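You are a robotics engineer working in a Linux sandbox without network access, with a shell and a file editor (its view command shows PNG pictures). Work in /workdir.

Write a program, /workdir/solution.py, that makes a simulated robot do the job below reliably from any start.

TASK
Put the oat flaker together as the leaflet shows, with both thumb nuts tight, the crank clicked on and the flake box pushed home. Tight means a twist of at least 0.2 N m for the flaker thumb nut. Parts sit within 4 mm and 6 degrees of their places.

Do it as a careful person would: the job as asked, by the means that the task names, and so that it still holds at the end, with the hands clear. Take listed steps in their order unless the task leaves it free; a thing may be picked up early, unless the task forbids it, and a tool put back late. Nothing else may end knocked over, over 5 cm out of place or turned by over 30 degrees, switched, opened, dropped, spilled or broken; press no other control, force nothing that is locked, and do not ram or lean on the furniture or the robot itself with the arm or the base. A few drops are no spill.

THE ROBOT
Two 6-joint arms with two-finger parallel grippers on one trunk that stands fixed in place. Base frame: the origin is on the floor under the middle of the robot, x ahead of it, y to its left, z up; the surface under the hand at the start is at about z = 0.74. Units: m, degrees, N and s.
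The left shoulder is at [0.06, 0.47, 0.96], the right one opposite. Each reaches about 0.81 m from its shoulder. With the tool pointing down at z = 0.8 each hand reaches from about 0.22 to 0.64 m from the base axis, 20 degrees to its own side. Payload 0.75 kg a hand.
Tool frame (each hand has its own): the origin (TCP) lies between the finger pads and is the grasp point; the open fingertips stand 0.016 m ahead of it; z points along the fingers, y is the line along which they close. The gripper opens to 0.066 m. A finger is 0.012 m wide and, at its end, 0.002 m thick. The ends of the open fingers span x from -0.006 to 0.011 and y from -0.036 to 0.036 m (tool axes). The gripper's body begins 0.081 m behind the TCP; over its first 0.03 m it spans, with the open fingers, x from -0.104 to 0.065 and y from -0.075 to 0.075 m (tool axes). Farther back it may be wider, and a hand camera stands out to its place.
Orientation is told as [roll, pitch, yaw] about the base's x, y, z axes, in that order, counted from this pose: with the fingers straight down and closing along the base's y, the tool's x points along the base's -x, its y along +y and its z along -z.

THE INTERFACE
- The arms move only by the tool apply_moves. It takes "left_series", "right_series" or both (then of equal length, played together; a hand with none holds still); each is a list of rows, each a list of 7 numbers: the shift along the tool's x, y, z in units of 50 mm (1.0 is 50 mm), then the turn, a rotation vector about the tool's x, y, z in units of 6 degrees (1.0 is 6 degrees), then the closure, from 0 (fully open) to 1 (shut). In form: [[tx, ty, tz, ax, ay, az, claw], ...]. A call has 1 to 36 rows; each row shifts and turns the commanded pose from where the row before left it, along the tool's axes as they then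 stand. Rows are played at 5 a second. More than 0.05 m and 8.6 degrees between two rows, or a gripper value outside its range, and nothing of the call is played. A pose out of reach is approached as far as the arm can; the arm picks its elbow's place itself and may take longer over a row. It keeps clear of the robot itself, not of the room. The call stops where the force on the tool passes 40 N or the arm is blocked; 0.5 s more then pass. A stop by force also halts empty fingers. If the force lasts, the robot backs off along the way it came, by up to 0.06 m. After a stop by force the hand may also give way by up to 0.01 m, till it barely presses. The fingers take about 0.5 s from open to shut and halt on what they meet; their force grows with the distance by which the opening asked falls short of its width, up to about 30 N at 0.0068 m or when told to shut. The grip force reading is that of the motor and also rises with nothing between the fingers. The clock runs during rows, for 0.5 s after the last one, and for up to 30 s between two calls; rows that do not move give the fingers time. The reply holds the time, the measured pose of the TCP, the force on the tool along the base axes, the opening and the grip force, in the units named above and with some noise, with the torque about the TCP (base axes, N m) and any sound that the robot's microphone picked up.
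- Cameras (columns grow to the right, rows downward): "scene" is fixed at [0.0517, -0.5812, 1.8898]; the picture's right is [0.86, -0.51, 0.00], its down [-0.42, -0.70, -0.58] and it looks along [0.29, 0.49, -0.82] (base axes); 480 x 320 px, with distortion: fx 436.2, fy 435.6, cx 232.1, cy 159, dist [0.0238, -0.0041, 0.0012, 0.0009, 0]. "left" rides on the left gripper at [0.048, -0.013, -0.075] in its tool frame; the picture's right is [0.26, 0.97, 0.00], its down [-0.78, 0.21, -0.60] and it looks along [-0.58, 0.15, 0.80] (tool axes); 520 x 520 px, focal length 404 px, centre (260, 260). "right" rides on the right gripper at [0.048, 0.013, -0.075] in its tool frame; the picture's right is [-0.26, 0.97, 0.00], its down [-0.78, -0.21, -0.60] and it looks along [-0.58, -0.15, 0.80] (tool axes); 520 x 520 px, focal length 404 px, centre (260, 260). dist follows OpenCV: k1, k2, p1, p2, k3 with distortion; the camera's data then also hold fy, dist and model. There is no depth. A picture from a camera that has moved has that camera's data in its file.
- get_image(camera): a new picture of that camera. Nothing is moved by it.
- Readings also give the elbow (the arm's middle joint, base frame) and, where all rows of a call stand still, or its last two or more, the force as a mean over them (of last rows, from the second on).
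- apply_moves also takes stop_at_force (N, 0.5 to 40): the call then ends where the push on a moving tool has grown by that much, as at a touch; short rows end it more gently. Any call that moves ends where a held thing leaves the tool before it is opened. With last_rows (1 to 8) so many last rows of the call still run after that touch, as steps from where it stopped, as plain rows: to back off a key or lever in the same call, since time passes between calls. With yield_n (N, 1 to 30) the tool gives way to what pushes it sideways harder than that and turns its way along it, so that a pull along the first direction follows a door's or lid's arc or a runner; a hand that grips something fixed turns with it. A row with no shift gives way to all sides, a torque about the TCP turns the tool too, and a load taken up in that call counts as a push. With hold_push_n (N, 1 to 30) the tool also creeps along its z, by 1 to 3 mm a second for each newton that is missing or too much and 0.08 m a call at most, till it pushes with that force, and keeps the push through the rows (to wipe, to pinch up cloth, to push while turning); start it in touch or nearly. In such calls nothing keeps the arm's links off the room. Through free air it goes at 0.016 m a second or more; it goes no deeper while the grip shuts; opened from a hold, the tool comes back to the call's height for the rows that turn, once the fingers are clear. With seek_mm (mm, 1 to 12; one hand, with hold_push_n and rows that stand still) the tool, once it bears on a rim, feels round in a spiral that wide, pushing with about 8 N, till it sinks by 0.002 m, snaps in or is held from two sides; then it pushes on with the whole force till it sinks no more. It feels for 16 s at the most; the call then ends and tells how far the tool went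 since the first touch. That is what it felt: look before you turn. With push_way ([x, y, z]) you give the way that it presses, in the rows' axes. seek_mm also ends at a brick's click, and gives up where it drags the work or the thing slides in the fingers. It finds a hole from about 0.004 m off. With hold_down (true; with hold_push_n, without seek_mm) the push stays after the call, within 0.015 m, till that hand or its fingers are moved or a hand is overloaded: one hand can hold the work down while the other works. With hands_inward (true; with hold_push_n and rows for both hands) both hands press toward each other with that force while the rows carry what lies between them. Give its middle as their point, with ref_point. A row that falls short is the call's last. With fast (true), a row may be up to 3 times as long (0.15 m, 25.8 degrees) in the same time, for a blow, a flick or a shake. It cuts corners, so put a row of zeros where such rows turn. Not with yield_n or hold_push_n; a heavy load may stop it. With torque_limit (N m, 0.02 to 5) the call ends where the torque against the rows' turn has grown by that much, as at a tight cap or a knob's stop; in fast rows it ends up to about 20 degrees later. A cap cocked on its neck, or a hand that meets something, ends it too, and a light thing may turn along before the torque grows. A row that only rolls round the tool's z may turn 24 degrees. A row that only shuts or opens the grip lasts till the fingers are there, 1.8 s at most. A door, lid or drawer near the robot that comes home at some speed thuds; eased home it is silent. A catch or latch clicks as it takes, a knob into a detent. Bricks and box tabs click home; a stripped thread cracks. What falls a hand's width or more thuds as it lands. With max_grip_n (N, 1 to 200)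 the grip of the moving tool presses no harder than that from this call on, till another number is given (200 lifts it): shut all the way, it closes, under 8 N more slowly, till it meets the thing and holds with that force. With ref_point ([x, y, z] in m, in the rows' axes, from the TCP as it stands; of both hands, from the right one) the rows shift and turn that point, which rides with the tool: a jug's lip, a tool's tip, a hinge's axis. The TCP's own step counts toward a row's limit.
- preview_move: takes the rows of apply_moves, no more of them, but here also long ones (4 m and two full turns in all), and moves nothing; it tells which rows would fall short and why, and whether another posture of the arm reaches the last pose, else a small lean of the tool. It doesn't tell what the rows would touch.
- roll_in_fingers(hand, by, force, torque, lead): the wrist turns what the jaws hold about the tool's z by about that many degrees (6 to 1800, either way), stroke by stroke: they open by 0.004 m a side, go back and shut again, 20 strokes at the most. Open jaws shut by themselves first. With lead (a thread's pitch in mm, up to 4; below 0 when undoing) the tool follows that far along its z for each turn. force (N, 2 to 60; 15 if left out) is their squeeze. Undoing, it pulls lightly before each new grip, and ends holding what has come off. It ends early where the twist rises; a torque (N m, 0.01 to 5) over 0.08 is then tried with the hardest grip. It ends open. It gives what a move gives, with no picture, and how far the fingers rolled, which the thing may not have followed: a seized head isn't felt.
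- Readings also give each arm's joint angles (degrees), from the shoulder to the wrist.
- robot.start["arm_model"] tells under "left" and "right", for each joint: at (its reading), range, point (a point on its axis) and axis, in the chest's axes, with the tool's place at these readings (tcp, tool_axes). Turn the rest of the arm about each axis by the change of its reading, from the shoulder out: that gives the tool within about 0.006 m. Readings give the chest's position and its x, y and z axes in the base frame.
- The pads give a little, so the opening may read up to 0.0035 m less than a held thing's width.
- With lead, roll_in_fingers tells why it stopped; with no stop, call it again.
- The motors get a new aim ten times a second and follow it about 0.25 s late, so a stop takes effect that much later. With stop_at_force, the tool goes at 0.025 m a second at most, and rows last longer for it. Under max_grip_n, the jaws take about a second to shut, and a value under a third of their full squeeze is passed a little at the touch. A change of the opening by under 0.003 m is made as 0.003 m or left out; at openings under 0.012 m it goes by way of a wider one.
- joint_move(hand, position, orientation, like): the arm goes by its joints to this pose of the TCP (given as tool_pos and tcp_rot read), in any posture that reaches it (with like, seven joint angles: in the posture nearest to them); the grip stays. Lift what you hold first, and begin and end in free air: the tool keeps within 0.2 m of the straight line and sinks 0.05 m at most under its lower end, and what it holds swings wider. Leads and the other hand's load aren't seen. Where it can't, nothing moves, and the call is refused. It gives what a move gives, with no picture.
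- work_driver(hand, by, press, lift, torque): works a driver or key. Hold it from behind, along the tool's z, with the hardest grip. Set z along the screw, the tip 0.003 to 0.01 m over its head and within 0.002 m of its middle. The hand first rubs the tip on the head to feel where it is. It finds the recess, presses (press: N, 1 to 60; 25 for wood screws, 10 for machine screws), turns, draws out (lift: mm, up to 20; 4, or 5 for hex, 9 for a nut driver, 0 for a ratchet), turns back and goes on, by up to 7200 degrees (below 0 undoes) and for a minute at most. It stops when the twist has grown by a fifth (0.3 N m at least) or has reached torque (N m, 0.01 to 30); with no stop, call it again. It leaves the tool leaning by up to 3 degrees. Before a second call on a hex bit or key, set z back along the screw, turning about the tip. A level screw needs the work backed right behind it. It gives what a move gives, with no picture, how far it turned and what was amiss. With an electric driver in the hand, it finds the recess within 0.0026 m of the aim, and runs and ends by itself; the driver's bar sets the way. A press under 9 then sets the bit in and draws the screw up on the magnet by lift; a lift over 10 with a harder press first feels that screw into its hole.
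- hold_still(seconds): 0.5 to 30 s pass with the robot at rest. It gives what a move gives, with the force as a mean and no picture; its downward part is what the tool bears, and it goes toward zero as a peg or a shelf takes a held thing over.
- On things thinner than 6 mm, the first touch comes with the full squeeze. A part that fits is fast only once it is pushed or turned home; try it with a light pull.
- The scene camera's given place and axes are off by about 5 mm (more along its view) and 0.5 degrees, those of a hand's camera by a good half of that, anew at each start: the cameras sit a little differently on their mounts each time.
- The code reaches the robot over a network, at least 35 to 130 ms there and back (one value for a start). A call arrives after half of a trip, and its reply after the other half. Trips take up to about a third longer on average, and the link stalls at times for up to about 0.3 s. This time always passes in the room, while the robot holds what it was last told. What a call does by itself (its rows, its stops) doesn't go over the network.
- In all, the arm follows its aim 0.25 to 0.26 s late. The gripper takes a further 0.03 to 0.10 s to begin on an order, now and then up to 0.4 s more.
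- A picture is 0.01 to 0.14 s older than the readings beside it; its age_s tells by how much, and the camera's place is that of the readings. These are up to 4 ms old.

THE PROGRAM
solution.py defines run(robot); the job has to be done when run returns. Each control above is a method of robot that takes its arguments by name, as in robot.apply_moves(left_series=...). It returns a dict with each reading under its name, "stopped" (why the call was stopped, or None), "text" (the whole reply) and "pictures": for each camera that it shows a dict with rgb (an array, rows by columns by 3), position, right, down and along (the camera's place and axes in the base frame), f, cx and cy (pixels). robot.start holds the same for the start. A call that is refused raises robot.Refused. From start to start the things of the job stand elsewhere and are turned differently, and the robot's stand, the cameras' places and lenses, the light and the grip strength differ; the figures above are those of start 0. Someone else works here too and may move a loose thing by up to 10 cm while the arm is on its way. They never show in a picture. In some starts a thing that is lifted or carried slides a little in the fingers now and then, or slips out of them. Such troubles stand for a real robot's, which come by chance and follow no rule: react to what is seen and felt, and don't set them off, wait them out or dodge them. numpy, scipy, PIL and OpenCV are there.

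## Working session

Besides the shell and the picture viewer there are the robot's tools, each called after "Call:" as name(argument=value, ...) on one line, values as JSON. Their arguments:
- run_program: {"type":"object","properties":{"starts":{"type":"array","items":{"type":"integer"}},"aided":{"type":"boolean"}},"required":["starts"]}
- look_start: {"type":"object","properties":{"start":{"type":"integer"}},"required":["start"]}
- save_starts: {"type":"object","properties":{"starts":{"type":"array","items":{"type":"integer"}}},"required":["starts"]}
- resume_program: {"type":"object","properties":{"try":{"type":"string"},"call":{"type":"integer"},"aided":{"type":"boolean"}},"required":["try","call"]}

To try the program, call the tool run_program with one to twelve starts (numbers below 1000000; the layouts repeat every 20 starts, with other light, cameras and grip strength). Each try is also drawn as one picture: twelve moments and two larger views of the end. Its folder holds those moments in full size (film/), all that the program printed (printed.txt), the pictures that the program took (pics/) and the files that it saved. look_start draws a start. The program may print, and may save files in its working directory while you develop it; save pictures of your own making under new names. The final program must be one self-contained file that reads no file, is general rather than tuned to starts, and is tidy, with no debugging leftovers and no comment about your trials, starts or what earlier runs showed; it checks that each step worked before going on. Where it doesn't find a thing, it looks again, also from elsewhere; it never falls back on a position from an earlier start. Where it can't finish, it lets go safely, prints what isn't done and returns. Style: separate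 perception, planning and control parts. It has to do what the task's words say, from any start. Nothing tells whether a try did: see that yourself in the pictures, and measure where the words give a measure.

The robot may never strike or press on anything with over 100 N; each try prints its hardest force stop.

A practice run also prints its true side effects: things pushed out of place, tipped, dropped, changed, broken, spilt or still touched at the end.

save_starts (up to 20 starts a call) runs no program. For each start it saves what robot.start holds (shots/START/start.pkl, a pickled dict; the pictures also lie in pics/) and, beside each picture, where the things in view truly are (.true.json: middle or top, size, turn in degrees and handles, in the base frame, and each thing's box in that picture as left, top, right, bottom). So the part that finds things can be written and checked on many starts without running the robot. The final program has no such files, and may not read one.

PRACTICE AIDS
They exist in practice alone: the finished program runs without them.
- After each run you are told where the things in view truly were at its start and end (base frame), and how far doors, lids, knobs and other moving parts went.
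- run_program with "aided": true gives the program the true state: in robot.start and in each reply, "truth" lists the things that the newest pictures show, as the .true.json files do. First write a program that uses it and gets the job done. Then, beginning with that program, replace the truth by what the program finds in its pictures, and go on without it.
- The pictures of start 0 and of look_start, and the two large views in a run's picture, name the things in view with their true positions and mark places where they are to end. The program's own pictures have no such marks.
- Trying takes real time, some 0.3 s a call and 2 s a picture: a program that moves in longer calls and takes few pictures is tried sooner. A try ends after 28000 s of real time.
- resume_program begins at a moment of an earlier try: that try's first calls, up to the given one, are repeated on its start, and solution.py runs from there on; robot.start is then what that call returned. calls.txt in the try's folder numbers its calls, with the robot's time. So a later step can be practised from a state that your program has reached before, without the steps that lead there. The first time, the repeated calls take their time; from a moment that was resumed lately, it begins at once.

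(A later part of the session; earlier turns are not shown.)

```bash
cd /workdir && cat src/0_header.py src/a_geometry.py src/b_shapes.py src/c_parts.py
```

```text
"""Puts the oat flaker together with two soft arms, guided by the hand cameras.

The parts are found by matching their shapes to the pictures. The same matching calibrates
the arms, measures how a part lies in the fingers and checks that it sits in its place.
"""

import copy
import itertools
from collections import namedtuple
from functools import cache, cached_property

import cv2
import numpy as np
from numpy.lib.stride_tricks import sliding_window_view
from scipy.optimize import least_squares
from scipy.spatial import ConvexHull
from scipy.spatial.transform import Rotation

# ======================================================================================
# Geometry
# ======================================================================================

MM = 0.001
EX, EY, EZ = np.eye(3)
TOOL_DOWN = np.diag([-1.0, 1.0, -1.0])


def unit(v):
    return np.asarray(v, float) / np.linalg.norm(v)


def turn(vector):
    """Rotation matrix of a rotation vector (radians)."""
    return cv2.Rodrigues(np.asarray(vector, float))[0]


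def turn_vector(matrix):
    return Rotation.from_matrix(matrix[:3, :3]).as_rotvec()


def about(axis, degrees):
    return turn(np.asarray(axis) * np.radians(degrees))


def pose(rotation=None, position=(0, 0, 0)):
    result = np.eye(4)
    if rotation is not None:
        result[:3, :3] = rotation
    result[:3, 3] = position
    return result


def inverse(a):
    return pose(a[:3, :3].T, -a[:3, :3].T @ a[:3, 3])


def carry(a, points):
    """Points given in the frame of pose a, told in a's parent frame."""
    return np.asarray(points, float) @ a[:3, :3].T + a[:3, 3]


def shifted(a, shift):
    return pose(a[:3, :3], a[:3, 3] + shift)


def nudged(a, step):
    """Pose a, shifted by step[:3] and turned about its own origin by step[3:] (parent's axes)."""
    return pose(turn(step[3:]) @ a[:3, :3], a[:3, 3] + step[:3])


def difference(a, b):
    """The step that nudges b to a."""
    return np.r_[a[:3, 3] - b[:3, 3], turn_vector(a[:3, :3] @ b[:3, :3].T)]


def flat_pose(x, y, z, yaw=0.0):
    return pose(about(EZ, yaw), (x, y, z))


def heading(v):
    return np.degrees(np.arctan2(v[1], v[0]))


def wrapped(angle, period=360.0):
    return (angle + period / 2) % period - period / 2


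def angle_between(a, b):
    return np.degrees(np.arccos(np.clip(unit(a) @ unit(b), -1, 1)))


def spread(shift_mm, turn_degrees):
    """Six standard deviations of a pose."""
    return np.r_[np.broadcast_to(shift_mm, 3) * MM, np.radians(np.broadcast_to(turn_degrees, 3))]


def leaning(yaw, tilt):
    """The tool's axes when tipped forward from pointing down and then turned about the vertical."""
    return about(EZ, yaw) @ about(EY, -tilt) @ TOOL_DOWN


def lever(arm):
    """Maps a small step of a body at one point to its step at a point that lies this far off."""
    result = np.eye(6)
    result[:3, 3:] = np.cross(arm, np.eye(3))
    return result


def firmness(deviations, axes=np.eye(3), pivot=(0, 0, 0)):
    """Inverse covariance of a pose, from six standard deviations along given axes at a point off its origin."""
    scaled = np.kron(np.eye(2), axes[:3, :3].T) @ lever(pivot) / deviations[:, None]
    return scaled.T @ scaled
# ======================================================================================
# Shapes: every thing is a union of convex solids, given in mm
# ======================================================================================

BACKGROUND, WOOD, WALNUT, GREEN, BRASS, BLACK, STEEL, HOLE, FINGER = range(9)


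def cuboid(x, y, z):
    return np.array(list(itertools.product(x, y, z)), float)


def slab(outline_xz, y):
    return np.array([(x, side, z) for x, z in outline_xz for side in y], float)


def lathe(axis, centre, profile, facets=24):
    """Round solid along a base axis; the profile lists (place along the axis, radius)."""
    angles = np.arange(facets) * 2 * np.pi / facets
    ring = np.c_[np.cos(angles), np.sin(angles)] * (1 + (np.pi / facets) ** 2 / 3)
    return np.vstack([np.insert(centre + radius * ring, axis, along, axis=1) for along, radius in profile])


def funnel_walls(low, high, wall):
    """The four walls of a rectangular duct between two levels (half x, half y, z)."""
    walls = []
    for axis, sign in itertools.product((0, 1), (-1, 1)):
        corners = []
        for (half_x, half_y, z), inset, end in itertools.product((low, high), (0, wall), (-1, 1)):
            signs = (sign, end) if axis == 0 else (end, sign)
            corners.append((signs[0] * (half_x - inset), signs[1] * (half_y - inset), z))
        walls.append(np.array(corners))
    return walls


def ball_around(points):
    middle = (points.min(0) + points.max(0)) / 2
    return middle, np.linalg.norm(points - middle, axis=1).max()


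class Shape:
    """Faces and edges of a list of (material, corner points) solids."""

    def __init__(self, solids, name=""):
        planes, materials, starts, edges, corners = [], [], [], [], []
        for material, points in solids:
            hull = ConvexHull(points * MM)
            alike = np.abs(hull.equations[:, None] - hull.equations[None]).max(2) < 1e-6
            firsts, face_of = np.unique(alike.argmax(1), return_inverse=True)
            for facet, neighbours in enumerate(hull.neighbors):
                for corner, other in enumerate(neighbours):
                    if other > facet and face_of[other] != face_of[facet]:
                        ends = np.delete(hull.simplices[facet], corner) + len(corners)
                        edges.append([*ends, face_of[facet] + len(planes), face_of[other] + len(planes)])
            starts.append(len(planes))
            planes.extend(hull.equations[firsts])
            materials.extend([material] * len(firsts))
            corners.extend(hull.points)
        self.planes, self.materials = np.array(planes), np.array(materials)
        self.edges, self.corners = np.array(edges), np.array(corners)
        self.solids = list(zip(starts, starts[1:] + [len(planes)]))
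        self.recipe, self.name = solids, name
        self.balls = [ball_around(points * MM) for _, points in solids]
        self.middle, self.radius = ball_around(self.corners)

    @cached_property
    def skin(self):
        """Points some millimetres apart along all edges."""
        points = np.vstack([np.linspace(a, b, 2 + int(np.linalg.norm(a - b) / 0.006))
                            for a, b in self.corners[self.edges[:, :2]]])
        return points[np.unique(np.round(points / 0.003), axis=0, return_index=True)[1]]

    def distance(self, points):
        """How far the nearest of the points stays outside, at the least."""
        points = points[np.linalg.norm(points - self.middle, axis=1) < self.radius + 0.03]
        heights = self.planes[:, :3] @ points.T + self.planes[:, 3:]
        return min(heights[first:last].max(0).min(initial=0.03) for first, last in self.solids)

    def cast(self, eye, rays):
        """Distance to the first face that each unit ray from the eye meets, and that face."""
        distance, face = np.full(len(rays), np.inf), np.zeros(len(rays), int)
        heights = self.planes[:, :3] @ eye + self.planes[:, 3]
        for (first, last), (middle, radius) in zip(self.solids, self.balls):
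            to_middle = middle - eye
            near = np.flatnonzero((rays @ to_middle) ** 2 > to_middle @ to_middle - radius ** 2)
            if not len(near):
                continue
            slopes = rays[near] @ self.planes[first:last, :3].T + 1e-12
            reach = -heights[first:last] / slopes
            entries = np.where(slopes < 0, reach, -np.inf)
            entry = entries.max(1)
            hit = (entry < np.where(slopes > 0, reach, np.inf).min(1)) & (entry > 0) & (entry < distance[near])
            distance[near[hit]] = entry[hit]
            face[near[hit]] = first + entries[hit].argmax(1)
        return distance, face

    def edge_samples(self, eye, spacing):
        """Edges (two corner numbers each) and places on them, a given view angle apart, that may show."""
        a, b, left, right = self.edges.T
        facing = self.planes[:, :3] @ eye + self.planes[:, 3] > 0
        sharp = (self.planes[left, :3] * self.planes[right, :3]).sum(1) < 0.9
        shows = (facing[left] != facing[right]) | (facing[left] & sharp)
        rays = self.corners - eye
        rays /= np.linalg.norm(rays, axis=1)[:, None]
        lengths = np.linalg.norm(rays[a] - rays[b], axis=1) * shows
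        ends = np.cumsum(lengths)
        places = np.arange(spacing / 2, ends[-1], spacing)
        edge = np.searchsorted(ends, places)
        return a[edge], b[edge], (ends[edge] - places) / lengths[edge]


def joined(bodies, name=""):
    """One shape made of several (shape, pose) bodies."""
    return Shape([(material, carry(place, points * MM) / MM)
                  for shape, place in bodies for material, points in shape.recipe], name)


def clearance(shape, place, bodies):
    """The least distance from a shape to other (shape, pose) bodies, up to 3 cm."""
    least = 0.03
    for other, where in bodies:
        between = inverse(where) @ place
        if np.linalg.norm(carry(between, shape.middle) - other.middle) < shape.radius + other.radius + least:
            least = min(least, other.distance(carry(between, shape.skin)),
                        shape.distance(carry(inverse(between), other.skin)))
    return least
def frame_solids():
    base = np.vstack([cuboid((-66, 66), (-80, 80), (1, 10.8)), cuboid((-64.8, 64.8), (-78.8, 78.8), (0, 12))])
    solids = [(GREEN, base), (WOOD, cuboid((44.3, 50), (-28, 28), (12, 68)))]
    middle_tooth = [(-11.2, 86), (-11.2, 97), (-9.7, 98.5), (9.7, 98.5), (11.2, 97), (11.2, 86)]
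    ledge = [(20, 86), (20, 97), (21.5, 98.5), (50, 98.5), (50, 86)]
    for side in (-1, 1):
        y = (28 * side, 46.1 * side)
        solids += [(WOOD, cuboid((-50, 50), y, (12, 86))), (WOOD, slab(middle_tooth, y)),
                   (STEEL, lathe(2, (-39 * side, 37 * side), [(123.2, 3), (154.5, 3)], 16))]
        for end in (-1, 1):
            solids += [(WOOD, slab([(end * x, z) for x, z in ledge], y)),
                       (WOOD, cuboid((23 * end, 50 * end), y, (98.5, 123.2)))]
    return solids


def roller_solids(axle_end):
    return [(STEEL, lathe(1, (0, 0), [(-25.1, 15), (25.1, 15)])),
            (STEEL, lathe(1, (0, 0), [(-axle_end, 3), (1 - axle_end, 4), (45, 4), (46, 3)], 16))]


def block_solids():
    solids = [(WALNUT, np.vstack([cuboid((-20.8, 20.8), (-9, 9), (4,)), cuboid((-22.3, 22.3), (-9, 9), (5.5, 28.5))]))]
    for side in (-1, 1):
        flange = [cuboid((-27.9, 27.9), (inner * side, 12.6 * side), z) for inner, z in ((11, (13.4,)), (9.5, (15, 28.5)))]
        solids += [(WALNUT, np.vstack(flange)), (WALNUT, cuboid((11.8 * side, 19.4 * side), (-9, 9), (0, 4)))]
    return solids


def cover_solids():
    solids = [(WOOD, cuboid((-50, 50), (-46, 46), (0, 7.9))), (HOLE, lathe(2, (0, 0), [(7, 12.9), (7.92, 12.9)]))]
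    solids += [(STEEL, wall) for wall in funnel_walls((20.2, 23.2, 7.9), (20.2, 23.2, 22), 3)]
    return solids + [(HOLE, lathe(2, (-39 * side, 37 * side), [(7, 3.7), (7.92, 3.7)], 16)) for side in (-1, 1)]


def nut_solids():
    return [(BLACK, lathe(2, (0, 0), [(0, 9), (15, 9)])), (BLACK, lathe(2, (0, 0), [(15, 13.2), (26, 13.2)])),
            (HOLE, lathe(2, (0, 0), [(25, 3.1), (26.02, 3.1)], 16))]


def hopper_solids():
    levels = [(14.9, 17.5, 0), (14.9, 17.5, 20.6), (44, 29, 58.3), (44, 29, 72)]
    return [(STEEL, wall) for low, high in zip(levels, levels[1:]) for wall in funnel_walls(low, high, 2.1)]


def crank_solids():
    return [(BRASS, lathe(1, (0, 0), [(0, 11), (-26, 11)])), (HOLE, lathe(1, (0, 0), [(0.02, 5.2), (-1, 5.2)], 16)),
            (BRASS, cuboid((-61.6, 0), (-19.2, -24.7), (-6.2, 6.2))),
            (WALNUT, lathe(1, (-55, 0), [(-24.5, 7.9), (-28, 10.6), (-70.3, 10.6), (-74, 7.9)]))]


def box_solids():
    solids = [(WOOD, wall) for wall in funnel_walls((48.7, 26.7, 0), (48.7, 26.7, 45), 3.7)]
    return solids + [(WOOD, cuboid((-45, 45), (-23, 23), (0, 3))), (WALNUT, cuboid((-54.3, -48.7), (-27, 27), (0, 52))),
                     (WALNUT, lathe(0, (0, 27.7), [(-54.3, 5.7), (-71.5, 8.7)]))]


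FULL_GAP = 0.066
PINCH = np.array([2.7, 0, 8]) * MM


def finger_solids(gap):
    """Both fingers in the tool frame: a blade and a heel each."""
    blade = np.vstack([cuboid((-1.64, 8.28), (0.08, 1.88), (15.8,)), cuboid((-24.84, 21.53), (6.48, 30.7), (-50,))])
    heel = np.vstack([cuboid((-25, 22), (6.5, 30), (-50, -81)), cuboid((-31, 29), (8, 30), (-60, -72))])
    return [(FINGER, (points + (0, gap / MM / 2, 0)) * (1, side, 1)) for points in (blade, heel) for side in (-1, 1)]


def hand_solids(gap):
    """The fingers with their rail, the housing and the camera."""
    return finger_solids(gap) + [(FINGER, cuboid((-31, 31), (-75, 75), (-81, -200))),
                                 (FINGER, cuboid((-104, 0), (-35, 35), (-81, -160))),
                                 (FINGER, cuboid((30, 65), (-35, 35), (-68, -115)))]


# ======================================================================================
# The parts: how each can be held and where the leaflet puts it
# ======================================================================================

Grip = namedtuple("Grip", "tool width cost")
Kind = namedtuple("Kind", "shape side twins grips rivals", defaults=[()])
Step = namedtuple("Step", "kind seat way free entry wait")


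def grips(point, depth, width, yaws, tilts, spins=(0,), best_tilt=0):
    """Tool poses in a part's frame that pinch a point of it (mm), so far ahead of the TCP."""
    found = []
    for yaw, tilt, spin in itertools.product(yaws, tilts, spins):
        tool = pose(leaning(yaw, tilt), (point - leaning(yaw, tilt) @ (2.7, 0, depth)) * MM)
        found.append(Grip(pose(about(EY, spin)) @ tool, width * MM, abs(tilt - best_tilt)))
    return found


def turns(axis, step):
    return [pose(about(axis, angle)) for angle in range(0, 360, step)]


SAME, REVERSED = turns(EZ, 180)
TILTS = range(-45, 46, 5)
ROLLER_GRIPS = grips((0, 0, 40), -32.5, 30, (90, -90), range(-20, 21, 5), range(-30, 31, 10))
FRAME = Shape(frame_solids(), "frame")
TRUNK = Shape([(BLACK, cuboid((100, 178), (-700, 700), (700, 825)))], "trunk"), SAME
SHORT_SHAPE, LONG_SHAPE = Shape(roller_solids(46), "short roller"), Shape(roller_solids(76), "long roller")

SHORT_ROLLER = Kind(SHORT_SHAPE, "right", [a @ b for a in turns(EY, 5) for b in (SAME, REVERSED)], ROLLER_GRIPS,
                    [(LONG_SHAPE, SAME), (LONG_SHAPE, REVERSED)])
LONG_ROLLER = Kind(LONG_SHAPE, "right", turns(EY, 5), ROLLER_GRIPS, [(SHORT_SHAPE, SAME), (LONG_SHAPE, REVERSED)])
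BLOCK = Kind(Shape(block_solids(), "bearing block"), "left", (SAME, REVERSED),
             grips((0, 0, 22.5), 7, 25.2, (0, 180), TILTS))
COVER = Kind(Shape(cover_solids(), "cover"), "left", (SAME, REVERSED),
             grips((0, 0, 17), 10, 46.4, (0, 180), TILTS) + grips((0, 0, 17), 10, 40.4, (90, -90), TILTS))
NUT = Kind(Shape(nut_solids(), "thumb nut"), "right", turns(EZ, 15),
           grips((0, 0, 20.5), 8, 26, range(0, 360, 15), range(0, 31, 5)))
HOPPER = Kind(Shape(hopper_solids(), "hopper"), "left", (SAME, REVERSED), grips((0, 0, 65), 7, 58, (0, 180), TILTS))
CRANK = Kind(Shape(crank_solids(), "crank"), "right", turns(EY, 10),
             grips((-55, -42, 0), 10, 21.2, (90,), range(20, 51, 5), best_tilt=35))
BOX = Kind(Shape(box_solids(), "flake box"), "left", (SAME,),
           grips((-30, 0, 33), 2, 53.4, (0,), range(25, 61, 5), best_tilt=40))


def lies(kind, floor):
    """The poses in which a part can stand upright on a floor, leaving out those that look alike."""
    upright = [twin for twin in kind.twins if twin[2, 2] > 0.9999]
    height = floor - kind.shape.corners[:, 2].min()
    return [flat_pose(0, 0, height, yaw) for yaw in np.arange(6, 360 / len(upright), 12)]


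def fitting(kind, seat, way, free, entry, wait):
    return Step(kind, pose(None, np.array(seat) * MM), unit(way), free * MM, entry * MM, np.array(wait) * MM)


# Seat in the frame, way in, how far before the seat a part may be let go and enters its fit, and where it waits.
LEAFLET = [
    fitting(SHORT_ROLLER, (15.6, 0, 91.5), -EZ, 4, 45, (0, 0, 68)),
    fitting(LONG_ROLLER, (-15.6, 0, 91.5), -EZ, 6, 45, (0, 0, 68)),
    fitting(BLOCK, (0, -37, 96), -EZ, 0, 24, (0, 0, 50)),
    fitting(BLOCK, (0, 37, 96), -EZ, 0, 24, (0, 0, 50)),
    fitting(COVER, (0, 0, 124.5), -EZ, 0, 30.5, (0, 0, 57)),
    fitting(NUT, (-39, 37, 132.5), -EZ, 7, 22.5, (0, 0, 50)),
    fitting(NUT, (39, -37, 132.5), -EZ, 7, 22.5, (0, 0, 50)),
    fitting(HOPPER, (0, 0, 132.5), -EZ, 0, 14, (0, 0, 45)),
    fitting(CRANK, (-15.6, -54, 91.5), EY, 0, 22, (0, -45, 10)),
    fitting(BOX, (-4.4, 0, 12), (1, 0, -0.06), 42, 95, (-120, 0, 55)),
]
```

```bash
cd /workdir && cat src/d_chain.py src/e_perception.py
```

```text
# ======================================================================================
# Kinematics
# ======================================================================================

class Chain:
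    """An arm of waist, shoulder, elbow and a roll-pitch-roll wrist. Angles are in radians."""

    MOVING = [0, 1, 3, 4, 5, 6]
    AXES = (EZ, EY, EY, EX, EY, EX)
    TOOL_AXES = np.array([-EZ, EY, EX]).T

    def __init__(self, model, chest):
        self.offsets = np.zeros(6)
        self.shoulder, elbow, wrist, tcp = np.array([*model["point"][1::2], model["tcp"]]) + chest
        self.lengths = np.linalg.norm([elbow - self.shoulder, wrist - elbow, tcp - wrist], axis=1)
        axes = Rotation.from_matrix(np.transpose(model["tool_axes"])).as_matrix()
        outward = unit((wrist - self.shoulder) * (1, 1, 0))
        upper, lower = (np.arctan2(-link[2], link @ outward) for link in (elbow - self.shoulder, wrist - elbow))
        joints = self.with_wrist(np.radians(heading(outward)), upper, lower - upper, axes, np.sign(model["at"][5]))
        self.signs = np.sign((self.jacobian(joints, tcp)[3:].T * np.array(model["axis"])[self.MOVING]).sum(1))
        self.modelled = joints
        self.zero = joints - self.signs * np.radians(model["at"])[self.MOVING]
        self.low, self.high = np.sort([self.from_readings(ends) for ends in np.transpose(model["range"])], axis=0)

    def corrected(self, errors):
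        """The same arm with six joint offsets and a shift of its base."""
        chain = copy.copy(self)
        chain.offsets, chain.shoulder = errors[:6], self.shoulder + errors[6:]
        return chain

    def from_readings(self, degrees):
        return self.zero + self.signs * np.radians(degrees)[self.MOVING]

    def to_readings(self, joints):
        return np.insert(np.degrees((joints - self.zero) * self.signs), 2, 0.0).tolist()

    def links(self, joints):
        """The frame that follows each joint, and last the tool's."""
        rotation, position, frames = np.eye(3), self.shoulder, []
        upper_arm, forearm, hand = self.lengths
        for axis, angle, length in zip(self.AXES, joints + self.offsets, (0, upper_arm, forearm, 0, 0, hand)):
            rotation = rotation @ turn(axis * angle)
            frames.append(pose(rotation, position))
            position = position + rotation[:, 0] * length
        return frames + [pose(rotation @ self.TOOL_AXES, position)]

    def tool(self, joints):
        return self.links(joints)[-1]

    def jacobian(self, joints, point):
        frames = np.array(self.links(joints)[:6])
        axes = np.einsum("nij,nj->ni", frames[:, :3, :3], self.AXES)
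        return np.c_[np.cross(axes, point - frames[:, :3, 3]), axes].T

    def solve(self, tool, bend=1):
        """Joints for a tool pose, with the wrist bent down (1) or up (-1); None if out of reach."""
        upper_arm, forearm, hand = self.lengths
        x, y, z = tool[:3, 3] - hand * tool[:3, 2] - self.shoulder
        cosine = (x * x + y * y + z * z - upper_arm ** 2 - forearm ** 2) / (2 * upper_arm * forearm)
        if abs(cosine) >= 1:
            return None
        waist, elbow = np.arctan2(y, x), np.arccos(cosine)
        shoulder = np.arctan2(-z, np.hypot(x, y)) - np.arctan2(forearm * np.sin(elbow), upper_arm + forearm * cosine)
        return self.with_wrist(waist, shoulder, elbow, tool, bend) - self.offsets

    def with_wrist(self, waist, shoulder, elbow, tool, bend):
        wrist = (turn(EZ * waist) @ turn(EY * (shoulder + elbow))).T @ tool[:3, :3] @ self.TOOL_AXES.T
        return np.array([waist, shoulder, elbow, np.arctan2(bend * wrist[1, 0], -bend * wrist[2, 0]),
                         bend * np.arccos(np.clip(wrist[0, 0], -1, 1)),
                         np.arctan2(bend * wrist[0, 1], bend * wrist[0, 2])])

    def drawn_in(self, tool, elbow=22):
        """The pose, moved level toward the shoulder as far as it takes to keep the elbow bent by so many degrees."""
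        upper_arm, forearm, hand = self.lengths
        x, y, z = tool[:3, 3] - hand * tool[:3, 2] - self.shoulder
        room = upper_arm ** 2 + forearm ** 2 + 2 * upper_arm * forearm * np.cos(np.radians(elbow)) - z * z
        return shifted(tool, np.array([x, y, 0]) * min(0.0, np.sqrt(max(room, 0.01)) / np.hypot(x, y) - 1))

    def polished(self, joints, tool):
        """Coarsely read joints, made to agree with a finely read tool pose."""
        weights = 1 / spread(0.1, 0.03)
        motion = self.jacobian(joints, tool[:3, 3]) * weights[:, None]
        miss = difference(tool, self.tool(joints)) * weights
        return joints + np.linalg.solve(motion.T @ motion + np.eye(6) / np.radians(1) ** 2, motion.T @ miss)

    def margin(self, joints):
        """Degrees left before a joint's stop, a straight elbow or a straight wrist."""
        if joints is None:
            return -np.inf
        room = np.degrees(np.minimum(joints - self.low, self.high - joints)).min()
        return min(room, (np.degrees(joints[2]) - 20) / 2, np.degrees(abs(joints[4])) - 10)


# ======================================================================================
# Perception
# ======================================================================================

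# Material, share of a picture, and mean and spread of its tones, counted from the fingers' black.
PALETTE = [
    (BACKGROUND, 8, (-0.07, 0.22, 1.40), (0.020, 0.035, 0.35)),
    (BACKGROUND, 8, (0.01, 0.26, 1.40), (0.016, 0.030, 0.35)),
    (BACKGROUND, 1, (0.00, 0.25, 1.00), (0.200, 0.300, 0.80)),
    (WOOD, 3, (0.06, 0.46, 1.05), (0.024, 0.065, 0.45)),
    (WALNUT, 2, (0.19, 0.23, 0.55), (0.035, 0.055, 0.40)),
    (GREEN, 3, (-0.23, 0.16, 0.43), (0.070, 0.040, 0.35)),
    (BRASS, 2, (-0.20, 1.10, 0.90), (0.080, 0.200, 0.35)),
    (BLACK, 2, (0.01, -0.02, 0.15), (0.025, 0.055, 0.28)),
    (STEEL, 2, (0.02, 0.12, 0.90), (0.020, 0.090, 0.35)),
]
TELLING = (WOOD, WALNUT, GREEN, BRASS, BLACK)
DIRECTIONS = 8
SEARCH_BORDER = 90
SHAPE_ERROR = 0.25 * MM

Outline = namedtuple("Outline", "points pixels normals weights sides")
Sighting = namedtuple("Sighting", "place firmness quality support")


def tones(rgb):
    """Redness (which shadows leave alone), yellowness and brightness."""
    red, green, blue = np.moveaxis(np.log(cv2.GaussianBlur(rgb.astype(np.float32), (0, 0), 1) + 8), -1, 0)
    return np.dstack([red - 1.47 * green + 0.47 * blue, 1.15 * green - blue, green])


def sample(image, pixels, how=cv2.INTER_LINEAR):
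    return cv2.remap(image, pixels.astype(np.float32), None, how)


class Picture:
    """A hand camera's picture, prepared for matching shapes to it."""

    def __init__(self, shot, camera, black, fingers=None):
        self.camera, self.fingers = camera, [fingers] if fingers else []
        self.shot, self.rgb, self.black = shot, shot["rgb"], black
        self.focal, self.centre = shot["f"], np.array([shot["cx"], shot["cy"]]) - 0.5
        self.size = np.array(self.rgb.shape[1::-1])
        self.hidden = self.silhouette(self.fingers)
        self.clear = 1.0 - cv2.dilate(self.hidden, np.ones((9, 9))).astype(np.float32)
        red, green, blue = np.moveaxis(cv2.GaussianBlur(self.rgb.astype(np.float32), (0, 0), 0.7), -1, 0)
        channels = np.dstack([(red + green + blue) / 3, 2 * (red - green), 1.5 * (green - blue)])
        self.slopes = cv2.Sobel(channels, -1, 1, 0) / 8, cv2.Sobel(channels, -1, 0, 1) / 8
        self.level = channels[..., 0] + 12

    @cached_property
    def likeness(self):
        """For each material, how likely each pixel is to show it."""
        colours = tones(self.rgb) - np.float32(self.black)
        odds = np.zeros((FINGER + 1, *self.level.shape), np.float32)
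        for material, share, mean, deviation in PALETTE:
            scaled = (colours - np.float32(mean)) / np.float32(deviation)
            odds[material] += share / np.prod(deviation) * (1 + np.einsum("ijk,ijk->ij", scaled, scaled) / 5) ** -4
        return odds / odds.sum(0)

    @cached_property
    def evidence(self):
        """Half-size maps for searching: edges by direction, then materials; zero where nothing shows."""
        maps = []
        for angle in np.arange(DIRECTIONS) * np.pi / DIRECTIONS:
            slope = cv2.addWeighted(self.slopes[0], np.cos(angle), self.slopes[1], np.sin(angle), 0)
            maps.append(np.sqrt(np.einsum("ijk,ijk->ij", slope, slope)) / self.level)
        edges = np.maximum(0, maps - 2 * np.roll(maps, DIRECTIONS // 2, axis=0)) ** 2
        maps = [cv2.dilate(edge / (edge + 0.04 ** 2), np.ones((4, 4))) - 0.3 for edge in edges]
        maps += list(self.likeness - 0.4)
        return np.pad([cv2.pyrDown(one * self.clear) for one in maps], [(0, 0)] + [(SEARCH_BORDER,) * 2] * 2)

    def pixels(self, points):
        local = carry(inverse(self.camera), points)
        return local[..., :2] / np.maximum(local[..., 2:], 0.003) * self.focal + self.centre

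    def on_level(self, pixels, height):
        """The points at a given height that show at these pixels."""
        rays = np.insert((pixels - self.centre) / self.focal, 2, 1, axis=-1) @ self.camera[:3, :3].T
        return self.camera[:3, 3] + rays * (height - self.camera[2, 3]) / np.minimum(rays[..., 2:], -1e-3)

    def silhouette(self, bodies):
        mask = np.zeros(self.rgb.shape[:2], np.uint8)
        for shape, place in bodies:
            for _, points in shape.recipe:
                points = carry(place, points * MM)
                if carry(inverse(self.camera), points)[:, 2].min() > 0.003:
                    cv2.fillConvexPoly(mask, cv2.convexHull(np.round(self.pixels(points)).astype(np.int32)), 1)
        return mask

    def outline(self, shape, place, others=(), spacing=4):
        """Points on those edges of a shape that should show, and the materials on both sides of each."""
        eye = self.camera[:3, 3]
        a, b, share = shape.edge_samples(carry(inverse(place), eye), spacing / self.focal)
        points = shape.corners[a] * share[:, None] + shape.corners[b] * (1 - share[:, None])
        rays = carry(place, points) - eye
        ranges = np.linalg.norm(rays, axis=1)
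        across = np.cross(rays, (shape.corners[a] - shape.corners[b]) @ place[:3, :3].T)
        across /= np.linalg.norm(across, axis=1)[:, None]
        rays = np.vstack([rays / ranges[:, None] + across * side / self.focal for side in (-0.7, 0.7, 0)])
        depths, materials, facings = np.full(len(rays), 9.0), np.zeros(len(rays), int), np.zeros_like(rays)
        for body, where in [(shape, place), *others]:
            distance, face = body.cast(carry(inverse(where), eye), rays @ where[:3, :3])
            nearer = distance < depths
            depths[nearer], materials[nearer] = distance[nearer], body.materials[face[nearer]]
            facings[nearer] = body.planes[face[nearer], :3] @ where[:3, :3].T
        depths, materials, facings = depths.reshape(3, -1), materials.reshape(3, -1), facings.reshape(3, -1, 3)
        weights = np.select([materials[0] != materials[1], (facings[0] * facings[1]).sum(1) < 0.9,
                             np.abs(depths[0] - depths[1]) > 0.004], [1.0, 0.6, 0.3], 0.0)
        normals = across @ self.camera[:3, :2]
        normals /= np.linalg.norm(normals, axis=1)[:, None]
        shows = (weights > 0) & (depths[2] > ranges - 0.3 * MM)
        return Outline(points[shows], self.pixels(carry(place, points[shows])), normals[shows], weights[shows],
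                       materials[:2, shows].T)

    def usable(self, outline):
        """The part of an outline that lies in the picture and off the fingers' own edges."""
        inside = ((outline.pixels > 5) & (outline.pixels < self.size - 6)).all(1)
        column, row = np.round(outline.pixels[inside]).astype(int).T
        rim = cv2.morphologyEx(self.hidden, cv2.MORPH_GRADIENT, np.ones((7, 7)))
        return Outline(*(field[inside][rim[row, column] == 0] for field in outline))

    def crossings(self, outline, reach):
        """Offsets (pixels) along each normal of an outline, and how much each looks like that edge."""
        steps = np.arange(-reach - 2.5, reach + 2.51, 0.5)
        normals = outline.normals[:, None].astype(np.float32)
        tangents = normals[..., ::-1] * np.float32((1, -1))
        lines = outline.pixels[:, None] + normals * steps[:, None]
        right, down = (sum(sample(slope, lines + tangents * aside, cv2.INTER_CUBIC) for aside in (-1.5, 0, 1.5)) / 3
                       for slope in self.slopes)
        across, along = (np.linalg.norm(right * way[..., :1] + down * way[..., 1:], axis=2)
                         for way in (normals, tangents))
        before, middle, after = across[:, 4:-6], across[:, 5:-5], across[:, 6:-4]
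        contrast = (np.maximum(0, across - 2 * along) / (sample(self.level, lines) + 1))[:, 5:-5] ** 2
        strength = (middle > before) * (middle >= after) * contrast / (contrast + 0.025 ** 2)
        plain = ~np.isin(outline.sides, (STEEL, HOLE, FINGER)).any(1)
        for material in np.intersect1d(outline.sides, TELLING):
            likeness = sample(self.likeness[material], lines)
            for side, seen in enumerate((likeness[:, :-10], likeness[:, 10:])):
                here, there = outline.sides[:, side] == material, outline.sides[:, 1 - side] == material
                strength[here] *= np.minimum(1, 0.25 + 1.5 * seen[here])
                strength[there & ~here & plain] *= np.minimum(1, 1.75 - 1.5 * seen[there & ~here & plain])
        return steps[5:-5] + np.clip((before - after) / (4 * (before + after - 2 * middle) - 1e-9), -1, 1), strength

    def sensitivity(self, points, normals, place):
        """How far points of a shape move along their normals (pixels) as its pose is nudged."""
        arms = points @ place[:3, :3].T
        local = carry(inverse(self.camera), arms + place[:3, 3])
        pull = np.c_[normals, -(normals * local[:, :2]).sum(1) / local[:, 2]] * self.focal / local[:, 2:]
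        pull = pull @ self.camera[:3, :3].T
        return np.c_[pull, np.cross(arms, pull)]

    def slide(self, shape, place, prior, others, reach):
        """Slides a shape's outline over the picture; gives the best score and the pose that goes with it."""
        outline = self.outline(shape, place, others, 6)
        radius = int(min(reach, SEARCH_BORDER - 2) / 2)
        direction = np.round(np.arctan2(*outline.normals.T[::-1]) / np.pi * DIRECTIONS).astype(int) % DIRECTIONS
        probes = [(direction, outline.pixels, outline.weights)]
        border = outline.sides[:, 0] != outline.sides[:, 1]
        for materials, way in zip(outline.sides.T, (-4, 4)):
            weights = np.isin(materials, TELLING) * 0.5 + (materials == STEEL) * 0.3
            probes += [(DIRECTIONS + materials, outline.pixels + way * outline.normals, weights * outline.weights),
                       (DIRECTIONS + materials, outline.pixels - way * outline.normals, -weights * border)]
        channels, pixels, weights = (np.concatenate(field) for field in zip(*probes))
        windows = sliding_window_view(self.evidence, (2 * radius + 1,) * 2, axis=(1, 2))
        corners = np.round(pixels / 2).astype(int) + SEARCH_BORDER - radius
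        used = (weights != 0) & ((corners >= 0) & (corners < windows.shape[2:0:-1])).all(1)
        if not used.any():
            return 0.0, place
        scores = np.tensordot(np.float32(weights[used]), windows[channels[used], corners[used, 1], corners[used, 0]], 1)
        row, column = np.unravel_index(scores.argmax(), scores.shape)
        motion = self.sensitivity(np.tile(outline.points.mean(0), (2, 1)), np.eye(2), place)[:, :3]
        shift = np.linalg.solve(motion.T @ motion + prior[:3, :3] / 100, motion.T @ [column - radius, row - radius] * 2)
        return scores.max(), shifted(place, shift)

    def fit(self, shape, place, guess, prior, others=(), widths=(4, 2.5, 1.5, 1), creases=True):
        """Draws a shape from a pose onto the picture's edges; the prior ties it to the guess."""
        for width in widths:
            outline = self.usable(self.outline(shape, place, [*others, *self.fingers]))
            if not creases:
                outline = Outline(*(field[outline.weights == 1] for field in outline))
            if len(outline.points) < 10:
                return Sighting(place, np.zeros((6, 6)), 0.0, 0.0)
            ranges = np.linalg.norm(carry(place, outline.points) - self.camera[:3, 3], axis=1)
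            slack = np.hypot(width, SHAPE_ERROR * self.focal / np.maximum(ranges, 0.04))
            offsets, strengths = self.crossings(outline, np.ceil(3 * slack.max()))
            for _ in range(5):
                moved = ((self.pixels(carry(place, outline.points)) - outline.pixels) * outline.normals).sum(1)
                gaps = offsets - moved[:, None]
                matches = strengths * np.exp(-0.5 * (gaps / slack[:, None]) ** 2)
                total = matches.sum(1) + 1e-9
                motion = self.sensitivity(outline.points, outline.normals, place)
                weighted = motion.T * outline.weights * total / (total + 0.15) / (2 * slack) ** 2
                pull = weighted @ ((matches * gaps).sum(1) / total) + prior @ difference(guess, place)
                place = nudged(place, np.linalg.solve(weighted @ motion + prior, pull))
        support = matches.max(1) @ outline.weights ** 2
        return Sighting(place, weighted @ motion, support / (outline.weights ** 2).sum(), support)

    def track(self, shape, guess, prior, others=()):
        """The best match of a shape near where it is thought to be."""
        doubt = np.sqrt(np.linalg.eigvalsh(np.linalg.inv(prior)[:3, :3]).max())
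        reach = 2.5 * doubt * self.focal / np.linalg.norm(carry(guess, shape.middle) - self.camera[:3, 3])
        _, slid = self.slide(shape, guess, prior, others, reach)
        return max(self.fit(shape, guess, guess, prior, others, (2.5, 1.5, 1)),
                   self.fit(shape, slid, guess, prior, others, (5, 3.5, 2.5, 1.5, 1)), key=merit)

    def patches(self, shape, height, allowed, count=5):
        """Points at the given height where a shape's colours stand out from what lies around."""
        materials = np.intersect1d(shape.materials, TELLING)
        weight = (self.likeness[materials if len(materials) else [STEEL, BLACK]].sum(0) * self.clear)[::4, ::4]
        grid = np.dstack(np.meshgrid(np.arange(0, self.size[0], 4), np.arange(0, self.size[1], 4)))
        points = self.on_level(grid, height)
        radius = shape.radius * self.focal / np.linalg.norm(self.on_level(self.centre, height) - self.camera[:3, 3])
        near, far = (cv2.GaussianBlur(weight, (0, 0), radius / part) for part in (10, 4))
        weight = (near - far) * allowed(points)
        found = []
        while len(found) < count and weight.max() > 0.03:
            found.append(points[np.unravel_index(weight.argmax(), weight.shape)])
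            weight[np.linalg.norm(points - found[-1], axis=2) < 0.8 * shape.radius] = 0
        return found

    def search(self, shape, lies, prior, allowed, others=()):
        """Matches of a shape that lies in one of the given ways at an unknown spot, the best first."""
        found = []
        for spot in self.patches(shape, carry(lies[0], shape.middle)[2], allowed):
            reach = 0.8 * shape.radius * self.focal / np.linalg.norm(spot - self.camera[:3, 3])
            guesses = [shifted(lie, (spot - carry(lie, shape.middle)) * (1, 1, 0)) for lie in lies]
            found += sorted((self.slide(shape, guess, prior, others, reach) for guess in guesses),
                            key=lambda match: -match[0])[:2]
        best = [place for score, place in sorted(found, key=lambda match: -match[0])[:6] if score > 0]
        return sorted((self.fit(shape, place, place, prior, others, (6, 4, 2.5, 1.5, 1)) for place in best),
                      key=merit, reverse=True)

    def showing(self, shape, place, others=()):
        """How many edge points of a shape this picture should show."""
        return self.usable(self.outline(shape, place, [*others, *self.fingers])).weights.sum()

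    def convinces(self, kind, sighting, prior, others=()):
        """Whether a match is good, shows most of the part and beats the parts that look like it."""
        if sighting.quality < 0.45 or sighting.support < 0.35 * (self.outline(kind.shape, sighting.place).weights ** 2).sum():
            return False
        rivals = [self.fit(shape, sighting.place @ flip, sighting.place @ flip, prior, others, (1.5, 1))
                  for shape, flip in kind.rivals]
        return all(merit(sighting) > merit(rival) + 1.5 for rival in rivals)


def merit(sighting):
    """Edge points that were found, less a share of those that were looked for."""
    return sighting.support * (1 - 0.3 / max(sighting.quality, 0.01))


def doubt_of(sighting):
    return np.linalg.inv(sighting.firmness + firmness(spread(100, 20)))


def joint_step(pairs, believed, prior):
    """How a part stands off its believed pose on a base, from sightings of the two by one or more cameras."""
    total, pull = prior.copy(), np.zeros(6)
    for part, base in pairs:
        reach = lever(part.place[:3, 3] - base.place[:3, 3])
        weight = np.linalg.inv(doubt_of(part) + reach @ doubt_of(base) @ reach.T + np.diag(spread(0.2, 0.2) ** 2))
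        total += weight
        pull += weight @ difference(part.place, base.place @ believed)
        print('    cam', difference(part.place, base.place @ believed) / spread(1, 1), 'sd', np.round(np.sqrt(np.diag(np.linalg.inv(weight))) / spread(1, 1), 1))  #DBG
    return np.linalg.solve(total, pull)


def camera_pose(shot):
    axes = Rotation.from_matrix(np.transpose([shot["right"], shot["down"], shot["along"]])).as_matrix()
    return pose(axes, shot["position"])


class Eye:
    """A hand camera: where it sits on the tool and how it renders black."""

    def __init__(self, shot, read_tool):
        self.given_mount = self.mount = inverse(read_tool) @ camera_pose(shot)
        self.black = None
        self.black = np.median(tones(shot["rgb"])[self.picture(shot, np.eye(4), FULL_GAP).hidden > 0], axis=0)

    def read_tool(self, shot):
        return camera_pose(shot) @ inverse(self.given_mount)

    def picture(self, shot, tool, gap):
        return Picture(shot, tool @ self.mount, self.black, (Shape(finger_solids(gap)), tool))

    def find_mount(self, shots, gap):
        """Finds the camera's true place on the tool from the fingers' edges in some pictures."""
        blades = Shape([(BLACK, points) for _, points in finger_solids(gap)[:2]])
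        prior, errors = firmness(spread(3, 0.25)), []
        for shot in shots:
            picture = Picture(shot, self.given_mount, self.black)
            _, slid = picture.slide(blades, np.eye(4), prior, (), 40)
            found = picture.fit(blades, slid, np.eye(4), prior, widths=(10, 7, 5, 3, 2, 1.5, 1, 1), creases=False)
            errors.append(difference(found.place, np.eye(4)))
        print('mount', np.round(np.median(errors, 0) / spread(1, 1), 2), np.round(np.std(errors, 0) / spread(1, 1), 2))  #DBG
        self.mount = inverse(nudged(np.eye(4), np.median(errors, axis=0))) @ self.given_mount


Reading = namedtuple("Reading", "arm joints camera sighting stand")
ARM_ERRORS = np.r_[np.radians((0.7, 1, 1, 3, 3, 3)), 0.01, 0.003, 0.002]


def calibrate(arms, readings, table_height):
    """The arms' true kinematics and the frame's pose at each of its stands, from sightings of the frame."""
    stands = {reading.stand: reading.sighting.place for reading in readings}
    weights = []
    for reading in readings:
        steadiness = firmness(spread(0.7, 0.15), pivot=reading.camera[:3, 3] - reading.sighting.place[:3, 3])
        doubt = doubt_of(reading.sighting) + np.linalg.inv(steadiness)
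        weights.append(np.linalg.inv(np.linalg.cholesky(doubt)))

    def unpack(values):
        places = {stand: flat_pose(x, y, values[18], np.degrees(yaw))
                  for stand, (x, y, yaw) in zip(stands, values[19:].reshape(-1, 3))}
        return {arm: arm.read.corrected(errors) for arm, errors in zip(arms, values[:18].reshape(2, 9))}, places

    def misses(values):
        chains, places = unpack(values)
        result = [values[:18] / np.tile(ARM_ERRORS, 2), [(values[18] - table_height) / 0.002]]
        for (arm, joints, camera, sighting, stand), weight in zip(readings, weights):
            seen = chains[arm].tool(joints) @ arm.eye.mount @ inverse(camera) @ sighting.place
            result.append(weight @ difference(seen, places[stand]))
        return np.concatenate(result)

    first = [(*place[:2, 3], np.radians(heading(place[:, 0]))) for place in stands.values()]
    solution = least_squares(misses, np.r_[np.zeros(18), table_height, np.ravel(first)], loss="soft_l1", f_scale=2)
    if len(readings) == 15: print('calib', np.round(solution.x[:18] / np.tile(np.r_[[np.radians(1)] * 6, [MM] * 3], 2), 1), np.round(solution.x[18:] * 1000), np.round(np.linalg.norm(solution.fun[19:].reshape(-1, 6), axis=1), 1))  #DBG
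    return unpack(solution.x)


class TableMap:
    """Which cells of the table top are bare, by their colour in pictures from known places."""

    CELL, CORNER, CELLS = 0.004, np.array([0.1, -0.7]), (175, 350)

    def __init__(self, pictures, frame_shape, frame):
        cells = np.moveaxis(np.indices(self.CELLS), 0, -1) * self.CELL + self.CORNER
        points = np.insert(cells, 2, frame[2, 3], axis=2)
        colours, seen = [], []
        for picture in pictures:
            pixels = picture.pixels(points)
            behind_frame = cv2.dilate(picture.silhouette([(frame_shape, frame)]), np.ones((9, 9)))
            colours.append(sample(cv2.GaussianBlur(tones(picture.rgb), (0, 0), 1.5), pixels) - picture.black)
            seen.append(sample(picture.clear * (1 - behind_frame), pixels) > 0.99)
        colours, seen = np.array(colours), np.array(seen)
        around = (np.abs(carry(inverse(frame), points)[..., :2]) < (0.11, 0.1)).all(2)
        alike = (np.abs(colours - np.median(colours[seen & around], axis=0)) < (0.045, 0.15, 1.3)).all(3)
        self.bare = cv2.medianBlur(np.uint8(2 * (alike & seen).sum(0) > seen.sum(0)), 5) > 0

    def is_bare(self, points):
        cells = np.clip(np.round((points[:, :2] - self.CORNER) / self.CELL).astype(int), 0, np.array(self.CELLS) - 1)
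        return self.bare[tuple(cells.T)]
```

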